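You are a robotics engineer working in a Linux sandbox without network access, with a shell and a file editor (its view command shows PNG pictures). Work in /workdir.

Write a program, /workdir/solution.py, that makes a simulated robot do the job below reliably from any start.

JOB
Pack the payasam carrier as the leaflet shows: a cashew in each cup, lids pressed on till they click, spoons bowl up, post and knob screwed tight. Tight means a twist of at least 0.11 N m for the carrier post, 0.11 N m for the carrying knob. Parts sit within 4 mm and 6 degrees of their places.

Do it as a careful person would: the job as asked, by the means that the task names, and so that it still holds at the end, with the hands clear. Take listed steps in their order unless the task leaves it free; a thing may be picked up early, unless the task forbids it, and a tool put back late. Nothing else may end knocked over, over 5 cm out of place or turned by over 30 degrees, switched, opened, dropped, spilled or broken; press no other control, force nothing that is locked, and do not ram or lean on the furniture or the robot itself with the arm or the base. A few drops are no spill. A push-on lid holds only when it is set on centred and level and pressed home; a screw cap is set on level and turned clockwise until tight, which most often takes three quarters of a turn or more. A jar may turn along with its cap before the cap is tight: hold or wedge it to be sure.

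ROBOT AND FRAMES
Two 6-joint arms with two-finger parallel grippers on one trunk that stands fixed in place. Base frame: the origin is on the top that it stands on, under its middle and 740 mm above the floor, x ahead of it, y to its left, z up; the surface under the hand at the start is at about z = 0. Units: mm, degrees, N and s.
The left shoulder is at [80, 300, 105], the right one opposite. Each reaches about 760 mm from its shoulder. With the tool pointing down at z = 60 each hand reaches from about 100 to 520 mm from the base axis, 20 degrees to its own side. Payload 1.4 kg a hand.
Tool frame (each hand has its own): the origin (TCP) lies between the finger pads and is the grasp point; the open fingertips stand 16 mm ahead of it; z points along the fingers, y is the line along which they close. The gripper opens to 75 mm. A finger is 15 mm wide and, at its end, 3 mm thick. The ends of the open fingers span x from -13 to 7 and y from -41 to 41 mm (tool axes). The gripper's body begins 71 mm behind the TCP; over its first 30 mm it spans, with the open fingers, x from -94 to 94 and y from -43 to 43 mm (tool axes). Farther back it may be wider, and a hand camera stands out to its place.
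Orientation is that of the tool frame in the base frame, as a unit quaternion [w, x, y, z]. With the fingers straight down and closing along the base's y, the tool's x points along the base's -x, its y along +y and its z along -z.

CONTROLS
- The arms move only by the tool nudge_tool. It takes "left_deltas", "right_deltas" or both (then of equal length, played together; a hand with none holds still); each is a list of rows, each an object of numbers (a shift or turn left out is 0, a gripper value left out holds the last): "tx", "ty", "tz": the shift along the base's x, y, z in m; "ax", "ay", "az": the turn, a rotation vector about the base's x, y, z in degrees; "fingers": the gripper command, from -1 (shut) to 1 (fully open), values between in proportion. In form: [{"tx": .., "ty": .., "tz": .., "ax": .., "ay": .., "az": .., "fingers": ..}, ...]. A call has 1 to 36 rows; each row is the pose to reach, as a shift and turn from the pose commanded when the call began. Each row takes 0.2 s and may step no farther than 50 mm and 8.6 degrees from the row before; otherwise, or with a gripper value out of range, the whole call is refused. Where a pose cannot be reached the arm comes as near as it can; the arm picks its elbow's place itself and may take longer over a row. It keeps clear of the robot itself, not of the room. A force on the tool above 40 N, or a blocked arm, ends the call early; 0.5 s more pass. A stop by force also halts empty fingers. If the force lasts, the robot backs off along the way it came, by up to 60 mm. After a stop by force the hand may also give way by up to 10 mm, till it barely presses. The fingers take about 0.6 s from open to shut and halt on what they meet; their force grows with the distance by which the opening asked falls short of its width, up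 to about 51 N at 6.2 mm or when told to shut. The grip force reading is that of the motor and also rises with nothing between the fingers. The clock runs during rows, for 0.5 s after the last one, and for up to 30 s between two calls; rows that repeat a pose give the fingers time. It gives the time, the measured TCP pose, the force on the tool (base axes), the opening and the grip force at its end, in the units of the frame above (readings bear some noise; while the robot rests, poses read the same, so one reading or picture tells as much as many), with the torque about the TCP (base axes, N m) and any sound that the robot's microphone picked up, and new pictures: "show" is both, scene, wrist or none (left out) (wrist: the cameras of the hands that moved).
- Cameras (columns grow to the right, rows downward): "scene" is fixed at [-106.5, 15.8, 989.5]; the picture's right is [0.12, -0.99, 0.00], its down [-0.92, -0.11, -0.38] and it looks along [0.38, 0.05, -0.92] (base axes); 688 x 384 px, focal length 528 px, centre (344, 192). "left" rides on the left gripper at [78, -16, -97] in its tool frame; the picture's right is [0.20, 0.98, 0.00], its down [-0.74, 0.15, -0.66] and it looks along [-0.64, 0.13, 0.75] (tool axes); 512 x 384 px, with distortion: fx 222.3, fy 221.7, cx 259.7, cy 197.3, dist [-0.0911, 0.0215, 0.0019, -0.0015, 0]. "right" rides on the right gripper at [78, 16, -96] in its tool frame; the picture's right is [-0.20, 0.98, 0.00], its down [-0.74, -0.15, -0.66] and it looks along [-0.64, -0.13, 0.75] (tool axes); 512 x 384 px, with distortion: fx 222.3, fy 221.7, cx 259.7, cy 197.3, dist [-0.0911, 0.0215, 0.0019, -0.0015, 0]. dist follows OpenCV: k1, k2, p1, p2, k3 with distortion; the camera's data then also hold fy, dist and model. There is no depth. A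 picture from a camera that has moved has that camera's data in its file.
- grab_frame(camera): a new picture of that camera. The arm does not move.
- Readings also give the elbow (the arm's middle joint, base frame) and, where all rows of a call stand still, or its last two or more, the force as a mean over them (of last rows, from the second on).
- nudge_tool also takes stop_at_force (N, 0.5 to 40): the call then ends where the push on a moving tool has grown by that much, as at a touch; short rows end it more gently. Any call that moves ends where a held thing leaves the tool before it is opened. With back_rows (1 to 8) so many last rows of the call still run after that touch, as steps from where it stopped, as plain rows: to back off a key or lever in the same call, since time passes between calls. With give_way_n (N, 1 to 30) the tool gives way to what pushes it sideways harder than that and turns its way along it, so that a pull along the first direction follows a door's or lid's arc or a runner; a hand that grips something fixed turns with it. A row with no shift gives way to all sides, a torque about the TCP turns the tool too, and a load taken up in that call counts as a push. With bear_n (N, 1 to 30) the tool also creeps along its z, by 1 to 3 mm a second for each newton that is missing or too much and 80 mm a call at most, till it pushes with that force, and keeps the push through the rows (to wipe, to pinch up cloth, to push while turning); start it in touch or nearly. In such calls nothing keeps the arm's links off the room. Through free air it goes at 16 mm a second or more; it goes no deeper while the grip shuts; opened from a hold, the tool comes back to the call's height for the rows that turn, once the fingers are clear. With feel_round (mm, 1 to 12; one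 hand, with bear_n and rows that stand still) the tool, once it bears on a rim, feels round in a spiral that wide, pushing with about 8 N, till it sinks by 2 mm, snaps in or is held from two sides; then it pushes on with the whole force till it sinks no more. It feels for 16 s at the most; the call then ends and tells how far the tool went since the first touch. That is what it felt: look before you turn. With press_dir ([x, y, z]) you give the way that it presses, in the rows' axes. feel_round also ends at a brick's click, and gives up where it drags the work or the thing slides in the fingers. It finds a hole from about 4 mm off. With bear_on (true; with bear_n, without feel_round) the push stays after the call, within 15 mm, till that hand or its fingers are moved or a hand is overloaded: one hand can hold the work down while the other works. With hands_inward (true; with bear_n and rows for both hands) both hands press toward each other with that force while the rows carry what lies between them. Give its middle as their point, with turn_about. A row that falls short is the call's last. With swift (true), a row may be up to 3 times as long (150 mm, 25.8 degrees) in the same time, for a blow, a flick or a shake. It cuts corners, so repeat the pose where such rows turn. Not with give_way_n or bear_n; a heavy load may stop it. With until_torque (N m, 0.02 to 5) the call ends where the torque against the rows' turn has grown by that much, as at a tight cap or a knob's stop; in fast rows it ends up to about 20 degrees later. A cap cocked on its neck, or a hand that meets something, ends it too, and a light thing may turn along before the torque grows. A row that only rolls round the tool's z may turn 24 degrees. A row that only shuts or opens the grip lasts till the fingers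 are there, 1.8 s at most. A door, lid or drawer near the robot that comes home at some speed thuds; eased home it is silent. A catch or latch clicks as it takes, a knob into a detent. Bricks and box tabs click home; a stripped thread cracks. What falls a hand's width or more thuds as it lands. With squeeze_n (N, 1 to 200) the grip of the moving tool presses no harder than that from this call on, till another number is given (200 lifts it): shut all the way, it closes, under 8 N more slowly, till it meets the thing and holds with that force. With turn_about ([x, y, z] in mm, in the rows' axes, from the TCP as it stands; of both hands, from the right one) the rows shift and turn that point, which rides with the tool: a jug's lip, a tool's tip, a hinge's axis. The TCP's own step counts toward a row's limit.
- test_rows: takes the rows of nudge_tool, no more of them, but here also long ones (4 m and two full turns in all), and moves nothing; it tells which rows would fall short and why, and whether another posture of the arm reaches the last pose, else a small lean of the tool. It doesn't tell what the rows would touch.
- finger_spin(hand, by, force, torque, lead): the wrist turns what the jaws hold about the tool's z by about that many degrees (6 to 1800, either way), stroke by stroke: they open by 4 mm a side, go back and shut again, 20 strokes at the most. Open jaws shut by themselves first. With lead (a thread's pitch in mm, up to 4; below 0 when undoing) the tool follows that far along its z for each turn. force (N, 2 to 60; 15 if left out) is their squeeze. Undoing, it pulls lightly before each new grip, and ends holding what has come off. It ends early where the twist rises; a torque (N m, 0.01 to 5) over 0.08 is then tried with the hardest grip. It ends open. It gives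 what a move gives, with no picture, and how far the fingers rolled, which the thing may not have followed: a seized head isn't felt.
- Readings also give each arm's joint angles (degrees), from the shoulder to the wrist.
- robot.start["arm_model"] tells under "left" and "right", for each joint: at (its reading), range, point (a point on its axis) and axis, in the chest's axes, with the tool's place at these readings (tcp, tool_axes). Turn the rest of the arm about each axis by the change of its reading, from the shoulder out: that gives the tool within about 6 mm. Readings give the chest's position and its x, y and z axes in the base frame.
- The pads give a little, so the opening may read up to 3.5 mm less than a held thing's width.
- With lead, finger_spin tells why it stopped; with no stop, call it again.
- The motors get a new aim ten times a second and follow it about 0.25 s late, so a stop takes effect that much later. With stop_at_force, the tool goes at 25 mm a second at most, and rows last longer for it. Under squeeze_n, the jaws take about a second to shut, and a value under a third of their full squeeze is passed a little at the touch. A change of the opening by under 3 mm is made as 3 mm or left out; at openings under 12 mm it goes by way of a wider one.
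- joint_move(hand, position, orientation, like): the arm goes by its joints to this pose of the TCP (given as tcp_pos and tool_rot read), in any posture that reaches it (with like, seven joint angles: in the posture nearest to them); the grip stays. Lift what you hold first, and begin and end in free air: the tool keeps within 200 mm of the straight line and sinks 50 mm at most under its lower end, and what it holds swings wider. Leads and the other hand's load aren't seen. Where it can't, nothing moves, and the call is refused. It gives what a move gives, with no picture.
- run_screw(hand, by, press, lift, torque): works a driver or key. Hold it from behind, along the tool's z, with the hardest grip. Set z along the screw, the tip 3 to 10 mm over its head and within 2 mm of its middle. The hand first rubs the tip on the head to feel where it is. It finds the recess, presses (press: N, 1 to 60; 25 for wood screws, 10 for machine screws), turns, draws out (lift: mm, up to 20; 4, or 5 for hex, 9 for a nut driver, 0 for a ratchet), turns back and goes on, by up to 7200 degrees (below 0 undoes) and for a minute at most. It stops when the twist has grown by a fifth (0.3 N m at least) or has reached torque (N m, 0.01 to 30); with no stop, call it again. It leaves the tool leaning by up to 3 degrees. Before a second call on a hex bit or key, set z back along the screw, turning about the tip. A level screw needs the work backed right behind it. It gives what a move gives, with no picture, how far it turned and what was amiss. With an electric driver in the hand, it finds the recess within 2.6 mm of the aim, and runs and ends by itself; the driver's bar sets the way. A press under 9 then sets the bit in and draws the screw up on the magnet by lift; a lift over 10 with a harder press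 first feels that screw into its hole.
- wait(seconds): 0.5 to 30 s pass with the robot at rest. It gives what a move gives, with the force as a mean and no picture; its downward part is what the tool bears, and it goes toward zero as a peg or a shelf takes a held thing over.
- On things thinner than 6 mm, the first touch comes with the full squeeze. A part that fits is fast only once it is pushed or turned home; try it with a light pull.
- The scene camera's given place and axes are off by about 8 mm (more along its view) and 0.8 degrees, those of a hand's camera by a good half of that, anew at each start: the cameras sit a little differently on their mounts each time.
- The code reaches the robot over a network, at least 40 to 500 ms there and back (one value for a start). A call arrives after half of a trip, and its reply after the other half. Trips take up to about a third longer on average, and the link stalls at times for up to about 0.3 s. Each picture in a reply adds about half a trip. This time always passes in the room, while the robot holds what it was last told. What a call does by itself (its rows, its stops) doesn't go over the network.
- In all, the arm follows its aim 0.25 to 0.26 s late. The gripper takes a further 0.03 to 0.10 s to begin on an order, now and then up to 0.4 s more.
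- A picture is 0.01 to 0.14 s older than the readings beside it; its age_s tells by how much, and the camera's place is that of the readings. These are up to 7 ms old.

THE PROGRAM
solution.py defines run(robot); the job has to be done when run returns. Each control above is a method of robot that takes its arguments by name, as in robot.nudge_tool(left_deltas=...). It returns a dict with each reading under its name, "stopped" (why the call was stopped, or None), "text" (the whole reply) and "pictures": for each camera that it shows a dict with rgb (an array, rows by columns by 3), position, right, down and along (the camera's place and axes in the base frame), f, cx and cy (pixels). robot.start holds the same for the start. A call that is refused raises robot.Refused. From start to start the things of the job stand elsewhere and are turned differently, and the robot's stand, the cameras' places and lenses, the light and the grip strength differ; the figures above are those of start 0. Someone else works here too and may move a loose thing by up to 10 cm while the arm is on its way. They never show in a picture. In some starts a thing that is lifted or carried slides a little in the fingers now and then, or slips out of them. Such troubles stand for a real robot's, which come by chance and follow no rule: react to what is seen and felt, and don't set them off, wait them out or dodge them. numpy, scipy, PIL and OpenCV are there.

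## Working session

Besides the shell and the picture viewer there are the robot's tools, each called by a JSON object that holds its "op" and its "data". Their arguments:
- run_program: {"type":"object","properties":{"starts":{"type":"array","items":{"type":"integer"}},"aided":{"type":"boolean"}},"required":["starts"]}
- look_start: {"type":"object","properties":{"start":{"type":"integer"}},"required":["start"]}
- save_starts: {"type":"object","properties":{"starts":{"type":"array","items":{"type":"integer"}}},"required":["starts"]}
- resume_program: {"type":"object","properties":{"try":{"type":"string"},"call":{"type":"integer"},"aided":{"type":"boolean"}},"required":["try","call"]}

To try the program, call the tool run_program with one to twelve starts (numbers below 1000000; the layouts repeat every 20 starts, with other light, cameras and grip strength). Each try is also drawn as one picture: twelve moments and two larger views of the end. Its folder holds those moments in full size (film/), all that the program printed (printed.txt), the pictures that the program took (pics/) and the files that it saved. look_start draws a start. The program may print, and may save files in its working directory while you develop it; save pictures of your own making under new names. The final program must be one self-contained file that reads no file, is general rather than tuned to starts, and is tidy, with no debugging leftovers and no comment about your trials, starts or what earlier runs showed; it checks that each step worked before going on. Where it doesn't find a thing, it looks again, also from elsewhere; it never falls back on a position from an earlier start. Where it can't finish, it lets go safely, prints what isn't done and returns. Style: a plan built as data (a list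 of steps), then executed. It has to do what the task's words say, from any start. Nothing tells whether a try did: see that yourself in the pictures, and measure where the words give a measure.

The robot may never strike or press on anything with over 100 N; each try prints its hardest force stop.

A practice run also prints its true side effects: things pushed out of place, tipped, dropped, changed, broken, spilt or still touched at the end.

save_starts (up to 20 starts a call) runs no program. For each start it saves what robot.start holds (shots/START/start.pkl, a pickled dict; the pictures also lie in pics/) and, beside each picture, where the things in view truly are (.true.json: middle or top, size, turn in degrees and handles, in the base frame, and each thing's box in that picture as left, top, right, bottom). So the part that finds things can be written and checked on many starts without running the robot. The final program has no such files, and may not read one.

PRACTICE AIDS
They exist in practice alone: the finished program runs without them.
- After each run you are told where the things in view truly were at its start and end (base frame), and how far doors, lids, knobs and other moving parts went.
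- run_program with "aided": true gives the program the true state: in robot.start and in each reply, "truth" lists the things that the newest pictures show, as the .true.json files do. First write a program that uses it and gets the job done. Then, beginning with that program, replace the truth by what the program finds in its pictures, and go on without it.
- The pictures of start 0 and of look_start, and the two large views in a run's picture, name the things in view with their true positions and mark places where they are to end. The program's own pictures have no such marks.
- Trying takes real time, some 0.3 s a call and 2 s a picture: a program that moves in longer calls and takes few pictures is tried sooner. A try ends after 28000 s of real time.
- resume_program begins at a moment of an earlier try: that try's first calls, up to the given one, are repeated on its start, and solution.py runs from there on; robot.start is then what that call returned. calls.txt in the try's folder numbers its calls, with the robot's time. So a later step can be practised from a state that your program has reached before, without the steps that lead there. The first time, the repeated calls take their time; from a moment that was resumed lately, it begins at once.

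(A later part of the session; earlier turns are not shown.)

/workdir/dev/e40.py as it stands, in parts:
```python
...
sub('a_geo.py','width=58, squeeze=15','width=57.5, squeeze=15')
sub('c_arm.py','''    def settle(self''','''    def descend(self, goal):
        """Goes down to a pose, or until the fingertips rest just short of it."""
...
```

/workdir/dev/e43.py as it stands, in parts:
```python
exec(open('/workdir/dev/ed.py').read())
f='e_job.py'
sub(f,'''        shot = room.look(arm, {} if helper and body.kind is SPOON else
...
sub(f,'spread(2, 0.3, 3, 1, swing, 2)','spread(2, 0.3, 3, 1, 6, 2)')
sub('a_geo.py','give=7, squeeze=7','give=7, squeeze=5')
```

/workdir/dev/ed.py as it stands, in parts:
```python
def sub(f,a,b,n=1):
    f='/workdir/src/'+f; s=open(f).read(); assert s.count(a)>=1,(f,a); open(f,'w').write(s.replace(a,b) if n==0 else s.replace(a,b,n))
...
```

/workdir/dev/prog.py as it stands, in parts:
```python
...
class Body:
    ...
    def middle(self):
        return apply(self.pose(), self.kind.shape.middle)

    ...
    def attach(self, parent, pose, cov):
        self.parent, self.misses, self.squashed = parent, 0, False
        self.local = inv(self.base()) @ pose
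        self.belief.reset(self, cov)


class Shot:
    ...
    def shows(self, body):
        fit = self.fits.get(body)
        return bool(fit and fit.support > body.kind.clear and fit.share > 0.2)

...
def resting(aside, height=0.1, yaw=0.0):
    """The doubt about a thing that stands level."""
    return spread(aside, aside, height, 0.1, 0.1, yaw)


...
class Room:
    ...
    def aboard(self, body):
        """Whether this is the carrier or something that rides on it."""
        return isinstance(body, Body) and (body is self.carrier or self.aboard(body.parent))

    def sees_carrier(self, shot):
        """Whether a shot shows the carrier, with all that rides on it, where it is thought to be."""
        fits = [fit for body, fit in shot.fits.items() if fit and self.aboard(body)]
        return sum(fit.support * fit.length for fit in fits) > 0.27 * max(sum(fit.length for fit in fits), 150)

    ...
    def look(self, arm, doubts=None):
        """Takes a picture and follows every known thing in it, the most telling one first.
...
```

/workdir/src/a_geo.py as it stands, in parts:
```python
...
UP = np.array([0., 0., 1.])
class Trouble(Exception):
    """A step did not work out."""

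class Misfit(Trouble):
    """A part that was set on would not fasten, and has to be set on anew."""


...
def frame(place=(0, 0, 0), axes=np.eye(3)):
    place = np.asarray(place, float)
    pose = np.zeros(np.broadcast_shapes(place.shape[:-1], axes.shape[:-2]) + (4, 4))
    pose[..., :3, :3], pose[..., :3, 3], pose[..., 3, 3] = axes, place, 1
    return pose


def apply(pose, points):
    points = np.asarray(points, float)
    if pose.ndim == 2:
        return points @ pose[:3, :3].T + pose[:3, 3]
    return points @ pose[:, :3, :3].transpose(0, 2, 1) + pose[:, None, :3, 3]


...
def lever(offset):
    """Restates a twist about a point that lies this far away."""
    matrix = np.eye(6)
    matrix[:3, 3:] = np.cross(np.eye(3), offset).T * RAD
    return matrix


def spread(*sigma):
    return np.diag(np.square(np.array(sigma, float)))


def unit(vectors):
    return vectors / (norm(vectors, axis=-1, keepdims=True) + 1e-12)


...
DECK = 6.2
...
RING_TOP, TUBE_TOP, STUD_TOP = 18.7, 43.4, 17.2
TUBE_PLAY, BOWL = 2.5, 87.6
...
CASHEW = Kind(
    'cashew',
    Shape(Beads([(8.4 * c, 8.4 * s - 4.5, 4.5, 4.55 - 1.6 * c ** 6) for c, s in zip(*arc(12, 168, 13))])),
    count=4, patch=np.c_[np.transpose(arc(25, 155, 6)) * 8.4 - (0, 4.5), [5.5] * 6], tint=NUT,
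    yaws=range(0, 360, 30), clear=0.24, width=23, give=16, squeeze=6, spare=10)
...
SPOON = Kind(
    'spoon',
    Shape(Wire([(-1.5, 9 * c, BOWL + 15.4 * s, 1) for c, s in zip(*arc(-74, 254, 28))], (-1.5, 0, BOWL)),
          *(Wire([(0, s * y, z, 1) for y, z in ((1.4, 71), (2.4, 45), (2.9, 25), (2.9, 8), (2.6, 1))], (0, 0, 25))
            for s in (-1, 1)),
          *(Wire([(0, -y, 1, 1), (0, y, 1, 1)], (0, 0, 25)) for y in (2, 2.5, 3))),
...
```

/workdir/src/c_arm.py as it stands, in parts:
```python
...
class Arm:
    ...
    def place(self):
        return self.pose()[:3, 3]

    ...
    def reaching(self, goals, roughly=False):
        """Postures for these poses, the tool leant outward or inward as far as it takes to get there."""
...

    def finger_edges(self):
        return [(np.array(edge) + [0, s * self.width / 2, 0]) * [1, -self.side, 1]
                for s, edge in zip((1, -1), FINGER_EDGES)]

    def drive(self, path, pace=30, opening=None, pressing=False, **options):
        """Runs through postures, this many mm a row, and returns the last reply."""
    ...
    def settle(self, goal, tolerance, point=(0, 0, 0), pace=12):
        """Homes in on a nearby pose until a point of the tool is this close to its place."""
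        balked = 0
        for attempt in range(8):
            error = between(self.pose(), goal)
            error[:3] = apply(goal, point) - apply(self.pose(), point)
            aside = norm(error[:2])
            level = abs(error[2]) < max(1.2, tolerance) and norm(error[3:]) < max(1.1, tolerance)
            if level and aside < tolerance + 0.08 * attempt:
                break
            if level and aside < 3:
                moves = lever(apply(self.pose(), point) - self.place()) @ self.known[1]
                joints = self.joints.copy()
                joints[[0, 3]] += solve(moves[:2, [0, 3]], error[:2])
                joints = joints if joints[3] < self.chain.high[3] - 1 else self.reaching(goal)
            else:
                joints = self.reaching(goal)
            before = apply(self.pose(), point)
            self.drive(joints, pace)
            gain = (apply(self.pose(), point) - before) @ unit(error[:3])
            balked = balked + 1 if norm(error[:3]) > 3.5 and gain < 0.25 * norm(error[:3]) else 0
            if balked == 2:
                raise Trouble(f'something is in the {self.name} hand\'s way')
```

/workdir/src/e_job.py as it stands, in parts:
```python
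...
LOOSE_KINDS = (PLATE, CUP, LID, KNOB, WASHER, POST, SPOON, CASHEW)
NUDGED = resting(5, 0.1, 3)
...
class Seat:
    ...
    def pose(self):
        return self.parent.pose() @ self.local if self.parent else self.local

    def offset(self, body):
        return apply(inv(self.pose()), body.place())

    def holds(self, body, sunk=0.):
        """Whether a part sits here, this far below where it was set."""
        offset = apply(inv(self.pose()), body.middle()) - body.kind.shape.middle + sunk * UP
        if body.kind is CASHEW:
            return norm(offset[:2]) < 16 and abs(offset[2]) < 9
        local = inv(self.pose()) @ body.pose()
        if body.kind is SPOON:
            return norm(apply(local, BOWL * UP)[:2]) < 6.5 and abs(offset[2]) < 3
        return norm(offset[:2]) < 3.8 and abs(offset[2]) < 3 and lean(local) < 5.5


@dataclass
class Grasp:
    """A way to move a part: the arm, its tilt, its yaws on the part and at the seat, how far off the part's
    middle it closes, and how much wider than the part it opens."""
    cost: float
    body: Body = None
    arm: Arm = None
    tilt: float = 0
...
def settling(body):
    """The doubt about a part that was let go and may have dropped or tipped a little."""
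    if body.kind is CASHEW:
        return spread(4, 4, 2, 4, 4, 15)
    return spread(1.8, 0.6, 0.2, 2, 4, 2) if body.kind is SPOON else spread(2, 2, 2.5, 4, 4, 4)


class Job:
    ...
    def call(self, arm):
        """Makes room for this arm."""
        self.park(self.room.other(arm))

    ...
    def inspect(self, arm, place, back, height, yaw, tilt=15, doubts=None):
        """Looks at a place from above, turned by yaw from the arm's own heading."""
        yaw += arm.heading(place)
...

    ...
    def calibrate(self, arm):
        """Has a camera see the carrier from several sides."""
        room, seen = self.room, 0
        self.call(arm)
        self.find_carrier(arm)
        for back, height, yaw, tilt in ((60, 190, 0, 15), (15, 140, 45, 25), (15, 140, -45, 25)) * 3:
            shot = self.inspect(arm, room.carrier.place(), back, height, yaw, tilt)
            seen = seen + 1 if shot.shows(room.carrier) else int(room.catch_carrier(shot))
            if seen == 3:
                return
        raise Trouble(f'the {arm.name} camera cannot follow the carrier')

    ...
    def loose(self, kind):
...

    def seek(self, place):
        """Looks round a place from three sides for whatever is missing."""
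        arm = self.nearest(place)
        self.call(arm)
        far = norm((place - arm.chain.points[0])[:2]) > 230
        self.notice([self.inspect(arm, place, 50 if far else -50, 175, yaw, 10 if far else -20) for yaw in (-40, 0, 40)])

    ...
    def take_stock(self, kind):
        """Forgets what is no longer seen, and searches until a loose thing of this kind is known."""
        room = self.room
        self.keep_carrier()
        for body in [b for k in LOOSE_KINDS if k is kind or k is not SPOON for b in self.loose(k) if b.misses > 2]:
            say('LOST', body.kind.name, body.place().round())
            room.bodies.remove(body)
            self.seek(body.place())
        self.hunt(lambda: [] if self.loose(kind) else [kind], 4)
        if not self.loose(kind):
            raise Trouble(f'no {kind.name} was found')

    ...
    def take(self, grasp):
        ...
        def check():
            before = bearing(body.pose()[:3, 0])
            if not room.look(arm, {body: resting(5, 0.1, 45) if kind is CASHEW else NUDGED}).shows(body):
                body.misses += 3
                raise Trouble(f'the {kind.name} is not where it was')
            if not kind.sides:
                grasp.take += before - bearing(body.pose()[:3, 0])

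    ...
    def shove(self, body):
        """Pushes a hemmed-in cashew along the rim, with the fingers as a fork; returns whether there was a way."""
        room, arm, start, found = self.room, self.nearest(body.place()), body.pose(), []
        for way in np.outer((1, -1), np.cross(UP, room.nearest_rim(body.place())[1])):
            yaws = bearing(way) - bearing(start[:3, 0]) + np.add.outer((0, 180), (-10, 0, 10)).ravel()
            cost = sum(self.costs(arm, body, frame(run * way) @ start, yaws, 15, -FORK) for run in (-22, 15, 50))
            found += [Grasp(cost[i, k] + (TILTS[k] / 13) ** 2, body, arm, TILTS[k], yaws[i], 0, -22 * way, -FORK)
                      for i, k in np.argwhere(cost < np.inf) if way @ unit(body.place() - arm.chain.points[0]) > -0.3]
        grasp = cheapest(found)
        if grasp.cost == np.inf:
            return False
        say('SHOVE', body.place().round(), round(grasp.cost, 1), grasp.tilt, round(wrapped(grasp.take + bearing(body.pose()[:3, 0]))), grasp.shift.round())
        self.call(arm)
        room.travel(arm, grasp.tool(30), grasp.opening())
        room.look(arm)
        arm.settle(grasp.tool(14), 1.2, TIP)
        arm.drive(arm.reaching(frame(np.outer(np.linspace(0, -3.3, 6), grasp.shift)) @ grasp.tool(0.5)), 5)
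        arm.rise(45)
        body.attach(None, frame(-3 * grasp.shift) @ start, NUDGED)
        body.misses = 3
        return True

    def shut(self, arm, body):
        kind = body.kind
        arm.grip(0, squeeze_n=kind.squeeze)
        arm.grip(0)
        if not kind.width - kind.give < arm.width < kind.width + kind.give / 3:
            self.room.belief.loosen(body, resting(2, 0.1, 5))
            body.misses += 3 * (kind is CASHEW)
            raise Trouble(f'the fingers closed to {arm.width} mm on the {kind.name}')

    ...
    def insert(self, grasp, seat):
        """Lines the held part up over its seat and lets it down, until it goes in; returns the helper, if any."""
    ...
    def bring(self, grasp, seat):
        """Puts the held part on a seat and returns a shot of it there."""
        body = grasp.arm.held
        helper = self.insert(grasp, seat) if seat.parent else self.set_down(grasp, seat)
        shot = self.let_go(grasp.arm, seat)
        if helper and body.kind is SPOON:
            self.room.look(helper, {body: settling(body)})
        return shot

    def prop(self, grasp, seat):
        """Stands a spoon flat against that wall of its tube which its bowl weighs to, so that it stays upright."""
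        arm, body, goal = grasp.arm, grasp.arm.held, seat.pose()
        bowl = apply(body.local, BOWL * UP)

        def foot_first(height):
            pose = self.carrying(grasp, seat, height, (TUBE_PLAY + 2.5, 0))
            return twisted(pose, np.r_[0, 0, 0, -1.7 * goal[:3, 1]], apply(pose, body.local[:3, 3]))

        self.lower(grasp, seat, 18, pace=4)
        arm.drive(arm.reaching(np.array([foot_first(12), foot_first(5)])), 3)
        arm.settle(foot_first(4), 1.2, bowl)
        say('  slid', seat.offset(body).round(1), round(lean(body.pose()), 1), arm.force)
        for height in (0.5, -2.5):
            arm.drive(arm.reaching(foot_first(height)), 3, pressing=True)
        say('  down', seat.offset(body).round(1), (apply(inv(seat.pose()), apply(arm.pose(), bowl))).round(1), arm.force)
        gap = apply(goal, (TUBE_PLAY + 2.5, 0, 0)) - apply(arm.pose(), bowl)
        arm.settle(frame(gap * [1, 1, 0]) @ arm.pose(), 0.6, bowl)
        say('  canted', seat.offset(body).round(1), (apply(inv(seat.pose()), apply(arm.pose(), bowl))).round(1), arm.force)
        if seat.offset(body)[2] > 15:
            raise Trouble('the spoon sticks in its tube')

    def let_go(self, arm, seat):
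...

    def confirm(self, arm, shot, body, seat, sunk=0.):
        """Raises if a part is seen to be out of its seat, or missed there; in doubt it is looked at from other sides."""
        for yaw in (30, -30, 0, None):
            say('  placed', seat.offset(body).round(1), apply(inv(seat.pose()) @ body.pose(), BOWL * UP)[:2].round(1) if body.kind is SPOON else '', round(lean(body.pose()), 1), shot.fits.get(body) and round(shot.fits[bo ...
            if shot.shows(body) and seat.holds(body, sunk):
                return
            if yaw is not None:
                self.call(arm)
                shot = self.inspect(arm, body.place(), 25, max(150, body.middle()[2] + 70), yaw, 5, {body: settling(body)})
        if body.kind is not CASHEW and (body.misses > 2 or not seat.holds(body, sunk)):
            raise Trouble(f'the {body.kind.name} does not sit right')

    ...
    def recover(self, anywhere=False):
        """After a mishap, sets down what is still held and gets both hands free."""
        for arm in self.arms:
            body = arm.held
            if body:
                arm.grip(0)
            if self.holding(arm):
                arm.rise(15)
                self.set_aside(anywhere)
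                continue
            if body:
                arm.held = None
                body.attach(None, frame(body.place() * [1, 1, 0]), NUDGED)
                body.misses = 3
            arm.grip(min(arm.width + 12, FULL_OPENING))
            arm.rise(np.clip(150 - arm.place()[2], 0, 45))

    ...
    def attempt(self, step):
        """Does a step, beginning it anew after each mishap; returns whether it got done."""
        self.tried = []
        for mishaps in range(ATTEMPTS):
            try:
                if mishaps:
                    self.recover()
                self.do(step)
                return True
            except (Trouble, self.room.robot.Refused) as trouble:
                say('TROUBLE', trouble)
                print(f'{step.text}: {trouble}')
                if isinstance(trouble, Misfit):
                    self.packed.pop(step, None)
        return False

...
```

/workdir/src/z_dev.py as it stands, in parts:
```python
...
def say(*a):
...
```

```bash
cd /workdir; cat dev/ed.py; cat build.sh; cat > /tmp/e1.py <<'E'
import sys; sys.path.insert(0,'/workdir/dev')
from ed import *
sub('a_geo.py', '''class Misfit(Trouble):''', '''class Missing(Trouble):
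    """A part is nowhere to be found."""


class Misfit(Trouble):''')
sub('e_job.py', '''    return spread(1.8, 0.6, 0.2, 2, 4, 2) if body.kind is SPOON else spread(2, 2, 2.5, 4, 4, 4)
''', '''    if body.kind is SPOON:
        shift = lever((DECK - TUBE_TOP) * UP)
        return shift @ spread(1.5, 0.5, 0.2, 2, 4, 3) @ shift.T
    return spread(2, 2, 2.5, 4, 4, 4)


def straying(body):
    """The doubt about a part that is about to be taken and may have been nudged since it was last seen."""
    if body.kind is SPOON:
        return settling(body) + (body.parent is None) * NUDGED
    return resting(5, 0.1, 45) if body.kind is CASHEW else NUDGED
''')
sub('e_job.py', '''            if not room.look(arm, {body: resting(5, 0.1, 45) if kind is CASHEW else NUDGED}).shows(body):
                body.misses += 3
''', '''            shot = room.look(arm, {body: straying(body)})
            if not (shot.shows(body) or self.in_tube(body) and room.sees_carrier(shot)):
                body.misses += 3
''')
sub('e_job.py', '''        for body in [b for k in LOOSE_KINDS if k is kind or k is not SPOON for b in self.loose(k) if b.misses > 2]:
            say('LOST', body.kind.name, body.place().round())
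            room.bodies.remove(body)
            self.seek(body.place())
''', '''        for body in [b for k in LOOSE_KINDS if k is kind or k is not SPOON for b in self.loose(k)]:
            if body.misses > 2 and not self.in_tube(body):
                say('LOST', body.kind.name, body.place().round())
                room.bodies.remove(body)
                self.seek(body.place())
''')
sub('e_job.py', '''            raise Trouble(f'no {kind.name} was found')''', '''            raise Missing(f'no {kind.name} was found')''')
sub('e_job.py', '''    def seek(self, place):''', '''    def in_tube(self, body):
        """Whether this is a spoon on the carrier: steel before steel, which only the fingers can tell to be gone."""
        return body.kind is SPOON and self.room.aboard(body)

    def lose(self, body, pose):
        """Marks a part as one to be sought round this pose."""
        body.attach(None, pose, NUDGED)
        body.misses = 3

    def seek(self, place):''')
sub('e_job.py', '''        body.attach(None, frame(-3 * grasp.shift) @ start, NUDGED)
        body.misses = 3
''', '''        self.lose(body, frame(-3 * grasp.shift) @ start)
''')
sub('e_job.py', '''                body.attach(None, frame(body.place() * [1, 1, 0]), NUDGED)
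                body.misses = 3
''', '''                self.lose(body, frame(body.place() * [1, 1, 0]))
''')
sub('e_job.py', '''            body.misses += 3 * (kind is CASHEW)
''', '''            if kind is CASHEW or kind is SPOON and arm.width < 1:
                self.lose(body, body.pose())
''')
sub('e_job.py', '''        gap = apply(goal, (TUBE_PLAY + 2.5, 0, 0)) - apply(arm.pose(), bowl)
        arm.settle(frame(gap * [1, 1, 0]) @ arm.pose(), 0.6, bowl)
''', '''        for _ in range(10):
            gap = (apply(goal, (TUBE_PLAY + 2.5, 0, 0)) - apply(arm.pose(), bowl)) * [1, 1, 0]
            if gap @ goal[:3, 0] < 1.7:
                break
            arm.drive(arm.edging(bowl, unit(gap) * min(norm(gap), 2.2)))
''')
sub('c_arm.py', '''            if level and aside < 3:
                moves = lever(apply(self.pose(), point) - self.place()) @ self.known[1]
                joints = self.joints.copy()
                joints[[0, 3]] += solve(moves[:2, [0, 3]], error[:2])
                joints = joints if joints[3] < self.chain.high[3] - 1 else self.reaching(goal)
            else:
                joints = self.reaching(goal)
            before = apply(self.pose(), point)
            self.drive(joints, pace)
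''', '''            before = apply(self.pose(), point)
            self.drive(self.edging(point, error[:3]) if level and aside < 3 else self.reaching(goal), pace)
''')
sub('c_arm.py', '''    def finger_edges(self):''', '''    def edging(self, point, shift):
        """A posture that moves a point of the tool a little aside, if possible by the two joints that stick least."""
        moves = lever(apply(self.pose(), point) - self.place()) @ self.known[1]
        joints = self.joints.copy()
        joints[[0, 3]] += solve(moves[:2, [0, 3]], shift[:2])
        return joints if joints[3] < self.chain.high[3] - 1 else self.reaching(frame(shift) @ self.pose())

    def finger_edges(self):''')
sub('e_job.py', '''        shot = self.let_go(grasp.arm, seat)
        if helper and body.kind is SPOON:
            self.room.look(helper, {body: settling(body)})
        return shot
''', '''        shot = self.let_go(grasp.arm, seat)
        if self.in_tube(body):
            side = helper and self.room.look(helper, {body: settling(body)})
            shot = side if side and side.shows(body) else self.review(grasp.arm, body, 0)
        return shot
''')
sub('e_job.py', '''    def confirm(self, arm, shot, body, seat, sunk=0.):''', '''    def review(self, arm, body, yaw):
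        """Looks at a part on the carrier from one side."""
        self.call(arm)
        return self.inspect(arm, body.place(), 25, max(150, body.middle()[2] + 70), yaw, 5, {body: settling(body)})

    def confirm(self, arm, shot, body, seat, sunk=0.):''')
sub('e_job.py', '''                self.call(arm)
                shot = self.inspect(arm, body.place(), 25, max(150, body.middle()[2] + 70), yaw, 5, {body: settling(body)})
''', '''                shot = self.review(arm, body, yaw)
''')
sub('e_job.py', '''[:2]) < 6.5 and abs(offset[2]) < 3''', '''[:2]) < 6 and abs(offset[2]) < 3''')
sub('e_job.py', '''                if isinstance(trouble, Misfit):
                    self.packed.pop(step, None)
''', '''                if isinstance(trouble, Missing):
                    break
                if isinstance(trouble, Misfit):
                    self.packed.pop(step, None)
''')
E
python3 /tmp/e1.py; grep -n "def confirm" -A14 src/e_job.py
```

```text
def sub(f,a,b,n=1):
    f='/workdir/src/'+f; s=open(f).read(); assert s.count(a)>=1,(f,a); open(f,'w').write(s.replace(a,b) if n==0 else s.replace(a,b,n))
def cut(f,a,b,new):
    f='/workdir/src/'+f; s=open(f).read(); i=s.index(a); j=s.index(b,i+1) if b else len(s); open(f,'w').write(s[:i]+new+s[j:])
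#!/bin/bash
cd /workdir; cat src/[a-e]_*.py > dev/prog.py
if [ "$1" = final ]; then cp dev/prog.py solution.py; else cat dev/prog.py src/z_dev.py $1 > solution.py; fi
python3 -m py_compile solution.py
581:    def confirm(self, arm, shot, body, seat, sunk=0.):
582-        """Raises if a part is seen to be out of its seat, or missed there; in doubt it is looked at from other sides."""
583-        for yaw in (30, -30, 0, None):
584-            say('  placed', seat.offset(body).round(1), apply(inv(seat.pose()) @ body.pose(), BOWL * UP)[:2].round(1) if body.kind is SPOON else '', round(lean(body.pose()), 1), shot.fits.get(body) and round(shot.fits[body].support, 2))
585-            if shot.shows(body) and seat.holds(body, sunk):
586-                return
587-            if yaw is not None:
588-                shot = self.review(arm, body, yaw)
589-        if body.kind is not CASHEW and (body.misses > 2 or not seat.holds(body, sunk)):
590-            raise Trouble(f'the {body.kind.name} does not sit right')
591-
592-    def home(self, body):
593-        """The seat that a loose part can be put back on, if any."""
594-        if body.kind not in (SPOON, CASHEW) and not self.room.aboard(body):
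595-            return Seat(None, frame(body.place(), spin(bearing(body.pose()[:3, 0]))))
```

```bash
cd /workdir; ./build.sh; cp dev/prog.py dev/prog040.py; cat dev/sum.sh
```

```text
#!/bin/bash
# summary of full runs
for d in /workdir/runs/$1_start*; do echo "== ${d##*_} last: $(grep CKPT $d/trace.txt | tail -1)"; grep -E 'STEP|TRUE|TROUBLE|LOST|CARRIER|relay|other arm|Trace|Error|  !' $d/trace.txt | grep -v "snap\|click\|so far\|torque grew" | sed 's/  */ /g; s/\[ /[/g' | awk '/STEP/{printf " |%s",$3; next} /TRUE/{x=$4;y=$5;gsub(/[][]/,"",x);gsub(/[][]/,"",y); r=sqrt(x*x+y*y); if($3!="cashew" && (r>2.9||$(NF-2)>2||($3=="spoon"&&($NF>3||$NF<-3)))) printf " T%.1f/t%s/y%s",r,$(NF-2),$NF; next} /relay/{printf " relay"; next} /other arm/{printf " GUARD"; next} /  ?!/{printf " {%s %s}",$1,substr($0,index($0,"!")+2,48); next} {printf " <%s>",$0}' | fold -w 400; echo; done
```

{"op": "run_program", "data": {"starts": [69,72,73,74,75,76], "aided": true}}

```text
start 69: the program ran to its end; ended at 2034 s after 1066 calls; force stops 0; side effects: none; picture: runs/040_start69/film.png
truly, at the start (base frame, mm): carrier base middle [315.0, -180.0, 22.0], turned -90.0 degrees; payasam cup middle [269.0, -28.0, 32.0], turned -107.0 degrees; fried cashew middle [247.0, 175.0, 9.0], turned 90.0 degrees; payasam spoon middle [416.0, -342.0, 56.0], turned -91.0 degrees; payasam cup middle [265.0, 80.0, 32.0], turned 90.0 degrees; fried cashew middle [351.0, 169.0, 9.0], turned -157.0 degrees; payasam spoon middle [416.0, -392.0, 56.0], turned -91.0 degrees; payasam cup middle [375.0, -10.0, 32.0], turned 90.0 degrees; fried cashew middle [192.0, 46.0, 5.0], turned 89.0 degrees; payasam spoon middle [415.0, -442.0, 56.0], turned -91.0 degrees; payasam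 cup middle [403.0, 64.0, 32.0], turned -152.0 degrees; fried cashew middle [420.0, 205.0, 9.0], turned -97.0 degrees; payasam spoon middle [415.0, -492.0, 56.0], turned -91.0 degrees; keeper plate middle [266.0, -533.0, 10.0], turned 89.0 degrees; thick washer middle [351.0, -499.0, 8.0], turned 89.0 degrees; cup lid middle [256.0, -345.0, 10.0], turned 89.0 degrees
truly, at the end (base frame, mm): carrier base middle [315.0, -180.0, 22.0], turned -90.0 degrees; payasam cup middle [275.0, -139.0, 35.0], turned -106.0 degrees; payasam spoon middle [318.0, -259.0, 59.0], turned -91.0 degrees; payasam cup middle [354.0, -140.0, 35.0], turned 60.0 degrees; payasam spoon middle [395.0, -180.0, 59.0], turned -92.0 degrees; payasam cup middle [354.0, -221.0, 35.0], turned 59.0 degrees; payasam spoon middle [317.0, -102.0, 59.0], turned -86.0 degrees; payasam cup middle [274.0, -221.0, 35.0], turned 177.0 degrees; payasam spoon middle [239.0, -180.0, 59.0], turned -91.0 degrees; keeper plate middle [315.0, -180.0, 74.0], turned 168.0 degrees; thick washer middle [315.0, -181.0, 84.0], turned -169.0 degrees; cup lid middle [354.0, -221.0, 60.0], turned 139.0 degrees; cup lid middle [354.0, -140.0, 60.0], turned 148.0 degrees; cup lid middle [274.0, -221.0, 60.0], turned 80.0 degrees; cup lid middle [275.0, -139.0, 60.0], turned 141.0 degrees; carrying knob middle [315.0, -180.0, 108.0], turned 147.0 degrees
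The carrier is packed.
real 2311 cpu 160

start 72: the program ran to its end; ended at 1762 s after 1169 calls; force stops 0; side effects: none; picture: runs/040_start72/film.png
truly, at the start (base frame, mm): carrier base middle [315.0, 20.0, 22.0], turned -90.0 degrees; payasam cup middle [287.0, 192.0, 32.0], turned 122.0 degrees; payasam spoon middle [414.0, -140.0, 56.0], turned -90.0 degrees; payasam cup middle [265.0, 280.0, 32.0], turned 90.0 degrees; payasam spoon middle [414.0, -190.0, 56.0], turned -90.0 degrees; payasam cup middle [375.0, 190.0, 32.0], turned 90.0 degrees; fried cashew middle [320.0, 304.0, 9.0], turned 25.0 degrees; payasam spoon middle [414.0, -240.0, 56.0], turned -90.0 degrees; payasam cup middle [375.0, 280.0, 32.0], turned 90.0 degrees; fried cashew middle [428.0, 318.0, 9.0], turned 134.0 degrees; payasam spoon middle [414.0, -290.0, 56.0], turned -90.0 degrees; keeper plate middle [265.0, -333.0, 10.0], turned 90.0 degrees; thick washer middle [350.0, -298.0, 8.0], turned 90.0 degrees; cup lid middle [253.0, -230.0, 10.0], turned 90.0 degrees; cup lid middle [337.0, -145.0, 10.0], turned 90.0 degrees; cup lid middle [337.0, -230.0, 10.0], turned 90.0 degrees
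truly, at the end (base frame, mm): carrier base middle [315.0, 20.0, 22.0], turned -90.0 degrees; payasam cup middle [274.0, -19.0, 35.0], turned 71.0 degrees; payasam spoon middle [317.0, -58.0, 59.0], turned -92.0 degrees; payasam cup middle [274.0, 61.0, 35.0], turned 50.0 degrees; payasam spoon middle [239.0, 20.0, 59.0], turned -90.0 degrees; payasam cup middle [354.0, 61.0, 35.0], turned 100.0 degrees; payasam spoon middle [317.0, 98.0, 59.0], turned -91.0 degrees; payasam spoon middle [395.0, 20.0, 59.0], turned -90.0 degrees; keeper plate middle [314.0, 21.0, 74.0], turned 155.0 degrees; thick washer middle [314.0, 20.0, 84.0], turned 155.0 degrees; cup lid middle [354.0, -19.0, 60.0], turned 81.0 degrees; cup lid middle [354.0, 61.0, 60.0], turned 120.0 degrees; cup lid middle [274.0, -19.0, 60.0], turned 89.0 degrees; cup lid middle [274.0, 61.0, 60.0], turned 122.0 degrees; carrying knob middle [315.0, 20.0, 108.0], turned 137.0 degrees; teal tray middle [325.0, 285.0, 6.0], turned -90.0 degrees
The carrier is packed.
real 2032 cpu 171

start 73: the program ran to its end; ended at 1821 s after 1253 calls; force stops 0; side effects: none; picture: runs/040_start73/film.png
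truly, at the start (base frame, mm): carrier base middle [315.0, 20.0, 22.0], turned -90.0 degrees; payasam cup middle [293.0, 216.0, 32.0], turned 37.0 degrees; payasam spoon middle [414.0, -140.0, 56.0], turned -90.0 degrees; payasam cup middle [283.0, 310.0, 32.0], turned -38.0 degrees; payasam spoon middle [414.0, -190.0, 56.0], turned -90.0 degrees; payasam cup middle [405.0, 196.0, 32.0], turned -100.0 degrees; fried cashew middle [361.0, 385.0, 9.0], turned 1.0 degrees; payasam spoon middle [414.0, -240.0, 56.0], turned -90.0 degrees; payasam cup middle [414.0, 313.0, 32.0], turned -82.0 degrees; fried cashew middle [368.0, 257.0, 9.0], turned -94.0 degrees; payasam spoon middle [414.0, -290.0, 56.0], turned -90.0 degrees; keeper plate middle [265.0, -333.0, 10.0], turned 90.0 degrees; thick washer middle [350.0, -298.0, 8.0], turned 90.0 degrees; cup lid middle [253.0, -145.0, 10.0], turned 90.0 degrees; cup lid middle [253.0, -230.0, 10.0], turned 90.0 degrees; cup lid middle [337.0, -145.0, 10.0], turned 90.0 degrees
truly, at the end (base frame, mm): carrier base middle [315.0, 20.0, 22.0], turned -90.0 degrees; payasam cup middle [356.0, 59.0, 35.0], turned 45.0 degrees; payasam spoon middle [317.0, -58.0, 59.0], turned -91.0 degrees; payasam spoon middle [239.0, 20.0, 59.0], turned -90.0 degrees; payasam cup middle [275.0, -19.0, 35.0], turned 179.0 degrees; payasam spoon middle [319.0, 98.0, 59.0], turned -88.0 degrees; payasam cup middle [274.0, 61.0, 35.0], turned -156.0 degrees; payasam spoon middle [395.0, 20.0, 59.0], turned -89.0 degrees; keeper plate middle [315.0, 20.0, 74.0], turned 139.0 degrees; thick washer middle [315.0, 20.0, 84.0], turned 148.0 degrees; cup lid middle [354.0, -22.0, 60.0], turned 104.0 degrees; cup lid middle [356.0, 59.0,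 60.0], turned 129.0 degrees; cup lid middle [274.0, 61.0, 60.0], turned 98.0 degrees; cup lid middle [275.0, -19.0, 60.0], turned 150.0 degrees; carrying knob middle [315.0, 20.0, 108.0], turned 138.0 degrees; teal tray middle [325.0, 285.0, 6.0], turned -90.0 degrees
cashew in cup 1: the fingers closed to 0.0 mm on the cashew
lid pressed on cup 2: something is in the right hand's way
lid pressed on cup 2: the lid is not where it was
lid pressed on cup 3: something is in the right hand's way
lid pressed on cup 4: something is in the right hand's way
spoon in tube 3: there is no room for the fingers at the spoon
The carrier is packed.
real 2187 cpu 205

start 74: the program ran to its end; ended at 1843 s after 1144 calls; force stops 0; side effects: none; picture: runs/040_start74/film.png
truly, at the start (base frame, mm): carrier base middle [324.0, 64.0, 22.0], turned -89.0 degrees; payasam cup middle [243.0, 244.0, 32.0], turned -15.0 degrees; fried cashew middle [247.0, 425.0, 9.0], turned 90.0 degrees; payasam spoon middle [414.0, -90.0, 56.0], turned -90.0 degrees; payasam cup middle [265.0, 330.0, 32.0], turned 90.0 degrees; fried cashew middle [289.0, 385.0, 9.0], turned 32.0 degrees; payasam spoon middle [414.0, -140.0, 56.0], turned -90.0 degrees; payasam cup middle [357.0, 218.0, 32.0], turned 133.0 degrees; fried cashew middle [426.0, 295.0, 9.0], turned 93.0 degrees; payasam spoon middle [414.0, -190.0, 56.0], turned -90.0 degrees; payasam cup middle [375.0, 330.0, 32.0], turned 90.0 degrees; fried cashew middle [351.0, 452.0, 9.0], turned 141.0 degrees; payasam spoon middle [414.0, -240.0, 56.0], turned -90.0 degrees; keeper plate middle [265.0, -283.0, 10.0], turned 90.0 degrees; thick washer middle [350.0, -248.0, 8.0], turned 90.0 degrees; cup lid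 middle [253.0, -95.0, 10.0], turned 90.0 degrees
truly, at the end (base frame, mm): carrier base middle [324.0, 64.0, 22.0], turned -89.0 degrees; payasam cup middle [284.0, 24.0, 35.0], turned -93.0 degrees; payasam spoon middle [325.0, 142.0, 59.0], turned -89.0 degrees; payasam cup middle [363.0, 106.0, 35.0], turned 71.0 degrees; payasam cup middle [283.0, 103.0, 35.0], turned 95.0 degrees; payasam spoon middle [250.0, 62.0, 59.0], turned -90.0 degrees; payasam cup middle [365.0, 24.0, 35.0], turned 41.0 degrees; payasam spoon middle [405.0, 65.0, 59.0], turned -88.0 degrees; keeper plate middle [323.0, 64.0, 74.0], turned 142.0 degrees; thick washer middle [324.0, 64.0, 84.0], turned 147.0 degrees; cup lid middle [363.0, 106.0, 60.0], turned 90.0 degrees; cup lid middle [365.0, 24.0, 60.0], turned 108.0 degrees; cup lid middle [284.0, 24.0, 60.0], turned 102.0 degrees; cup lid middle [283.0, 103.0, 60.0], turned 121.0 degrees; carrier post middle [324.0, 64.0, 53.0], turned 133.0 degrees; carrying knob middle [324.0, 64.0, 108.0], turned 130.0 degrees
cup 2 in its ring: the cup is not where it was
spoon in tube 1: the spoon does not sit right
The carrier is packed.
real 2125 cpu 175

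start 75: the program ran to its end; ended at 1938 s after 1104 calls; force stops 0; side effects: none; picture: runs/040_start75/film.png
truly, at the start (base frame, mm): carrier base middle [315.0, 70.0, 22.0], turned -90.0 degrees; payasam cup middle [238.0, 236.0, 32.0], turned 100.0 degrees; payasam spoon middle [414.0, -90.0, 56.0], turned -90.0 degrees; payasam cup middle [252.0, 323.0, 32.0], turned 90.0 degrees; fried cashew middle [275.0, 391.0, 9.0], turned -152.0 degrees; payasam spoon middle [414.0, -140.0, 56.0], turned -90.0 degrees; payasam cup middle [396.0, 399.0, 32.0], turned -147.0 degrees; payasam spoon middle [414.0, -190.0, 56.0], turned -90.0 degrees; payasam cup middle [332.0, 278.0, 32.0], turned 151.0 degrees; fried cashew middle [327.0, 420.0, 9.0], turned -123.0 degrees; payasam spoon middle [414.0, -240.0, 56.0], turned -90.0 degrees; keeper plate middle [265.0, -283.0, 10.0], turned 90.0 degrees; thick washer middle [350.0, -248.0, 8.0], turned 90.0 degrees; cup lid middle [253.0, -95.0, 10.0], turned 90.0 degrees; cup lid middle [253.0, -180.0, 10.0], turned 90.0 degrees; cup lid middle [337.0, -95.0, 10.0], turned 90.0 degrees
truly, at the end (base frame, mm): carrier base middle [315.0, 70.0, 22.0], turned -90.0 degrees; payasam cup middle [273.0, 30.0, 35.0], turned 18.0 degrees; payasam spoon middle [316.0, 148.0, 59.0], turned -92.0 degrees; payasam cup middle [275.0, 110.0, 35.0], turned 37.0 degrees; payasam spoon middle [317.0, -8.0, 59.0], turned -90.0 degrees; payasam cup middle [355.0, 111.0, 35.0], turned -176.0 degrees; payasam spoon middle [238.0, 70.0, 59.0], turned -89.0 degrees; payasam cup middle [355.0, 31.0, 35.0], turned 121.0 degrees; payasam spoon middle [396.0, 69.0, 59.0], turned -90.0 degrees; keeper plate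 middle [315.0, 70.0, 74.0], turned 135.0 degrees; thick washer middle [314.0, 70.0, 84.0], turned 108.0 degrees; cup lid middle [355.0, 111.0, 60.0], turned 91.0 degrees; cup lid middle [355.0, 31.0, 60.0], turned 113.0 degrees; cup lid middle [273.0, 30.0, 60.0], turned 108.0 degrees; cup lid middle [275.0, 110.0, 60.0], turned 160.0 degrees; carrying knob middle [315.0, 70.0, 108.0], turned 126.0 degrees
cup 1 in its ring: the cup is not where it was
The carrier is packed.
real 2178 cpu 169

start 76: the program ran to its end; ended at 2379 s after 1449 calls; force stops 0; side effects: none; picture: runs/040_start76/film.png
truly, at the start (base frame, mm): carrier base middle [273.0, 25.0, 22.0], turned -88.0 degrees; payasam cup middle [215.0, 190.0, 32.0], turned 90.0 degrees; fried cashew middle [197.0, 375.0, 9.0], turned 90.0 degrees; payasam spoon middle [359.0, -144.0, 56.0], turned -93.0 degrees; payasam cup middle [257.0, 326.0, 32.0], turned -142.0 degrees; fried cashew middle [144.0, 359.0, 5.0], turned -78.0 degrees; payasam spoon middle [356.0, -194.0, 56.0], turned -93.0 degrees; payasam cup middle [296.0, 171.0, 32.0], turned 0.0 degrees; fried cashew middle [379.0, 193.0, 9.0], turned -169.0 degrees; payasam spoon middle [354.0, -244.0, 56.0], turned -93.0 degrees; payasam cup middle [303.0, 240.0, 32.0], turned -83.0 degrees; fried cashew middle [323.0, 401.0, 9.0], turned -2.0 degrees; payasam spoon middle [351.0, -294.0, 56.0], turned -93.0 degrees; keeper plate middle [200.0, -329.0, 10.0], turned 87.0 degrees; thick washer middle [287.0, -298.0, 8.0], turned 87.0 degrees; cup lid middle [198.0, -140.0, 10.0], turned 87.0 degrees
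truly, at the end (base frame, mm): carrier base middle [273.0, 25.0, 22.0], turned -88.0 degrees; payasam spoon middle [278.0, -53.0, 59.0], turned -87.0 degrees; payasam cup middle [311.0, 66.0, 35.0], turned -160.0 degrees; payasam spoon middle [198.0, 22.0, 59.0], turned -88.0 degrees; payasam cup middle [231.0, 65.0, 35.0], turned -18.0 degrees; payasam spoon middle [273.0, 103.0, 59.0], turned -87.0 degrees; payasam cup middle [235.0, -17.0, 35.0], turned -147.0 degrees; payasam spoon middle [353.0, 28.0, 59.0], turned -88.0 degrees; keeper plate middle [273.0, 24.0, 74.0], turned -170.0 degrees; thick washer middle [274.0, 24.0, 84.0], turned 135.0 degrees; cup lid middle [311.0, 66.0, 60.0], turned 98.0 degrees; cup lid middle [235.0, -17.0, 60.0], turned -152.0 degrees; cup lid middle [314.0, -13.0, 60.0], turned 129.0 degrees; cup lid middle [231.0, 65.0, 60.0], turned 130.0 degrees; carrying knob middle [273.0, 25.0, 108.0], turned 137.0 degrees; teal tray middle [275.0, 285.0, 6.0], turned -90.0 degrees
cashew in cup 4: something is under the left hand's fingers
cashew in cup 4: something is in the left hand's way
cashew in cup 4: something is in the left hand's way
cashew in cup 4: something is in the left hand's way
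cashew in cup 4: something is under the left hand's fingers
cashew in cup 4: something is in the left hand's way
cashew in cup 4: the fingers closed to 0.0 mm on the cashew
cashew in cup 4: something is under the left hand's fingers
lid pressed on cup 4: the lid has shifted in the fingers
lid pressed on cup 4: something is in the right hand's way
spoon in tube 3: the spoon does not sit right
spoon in tube 4: the spoon does not sit right
The carrier is packed.
real 2721 cpu 264
```

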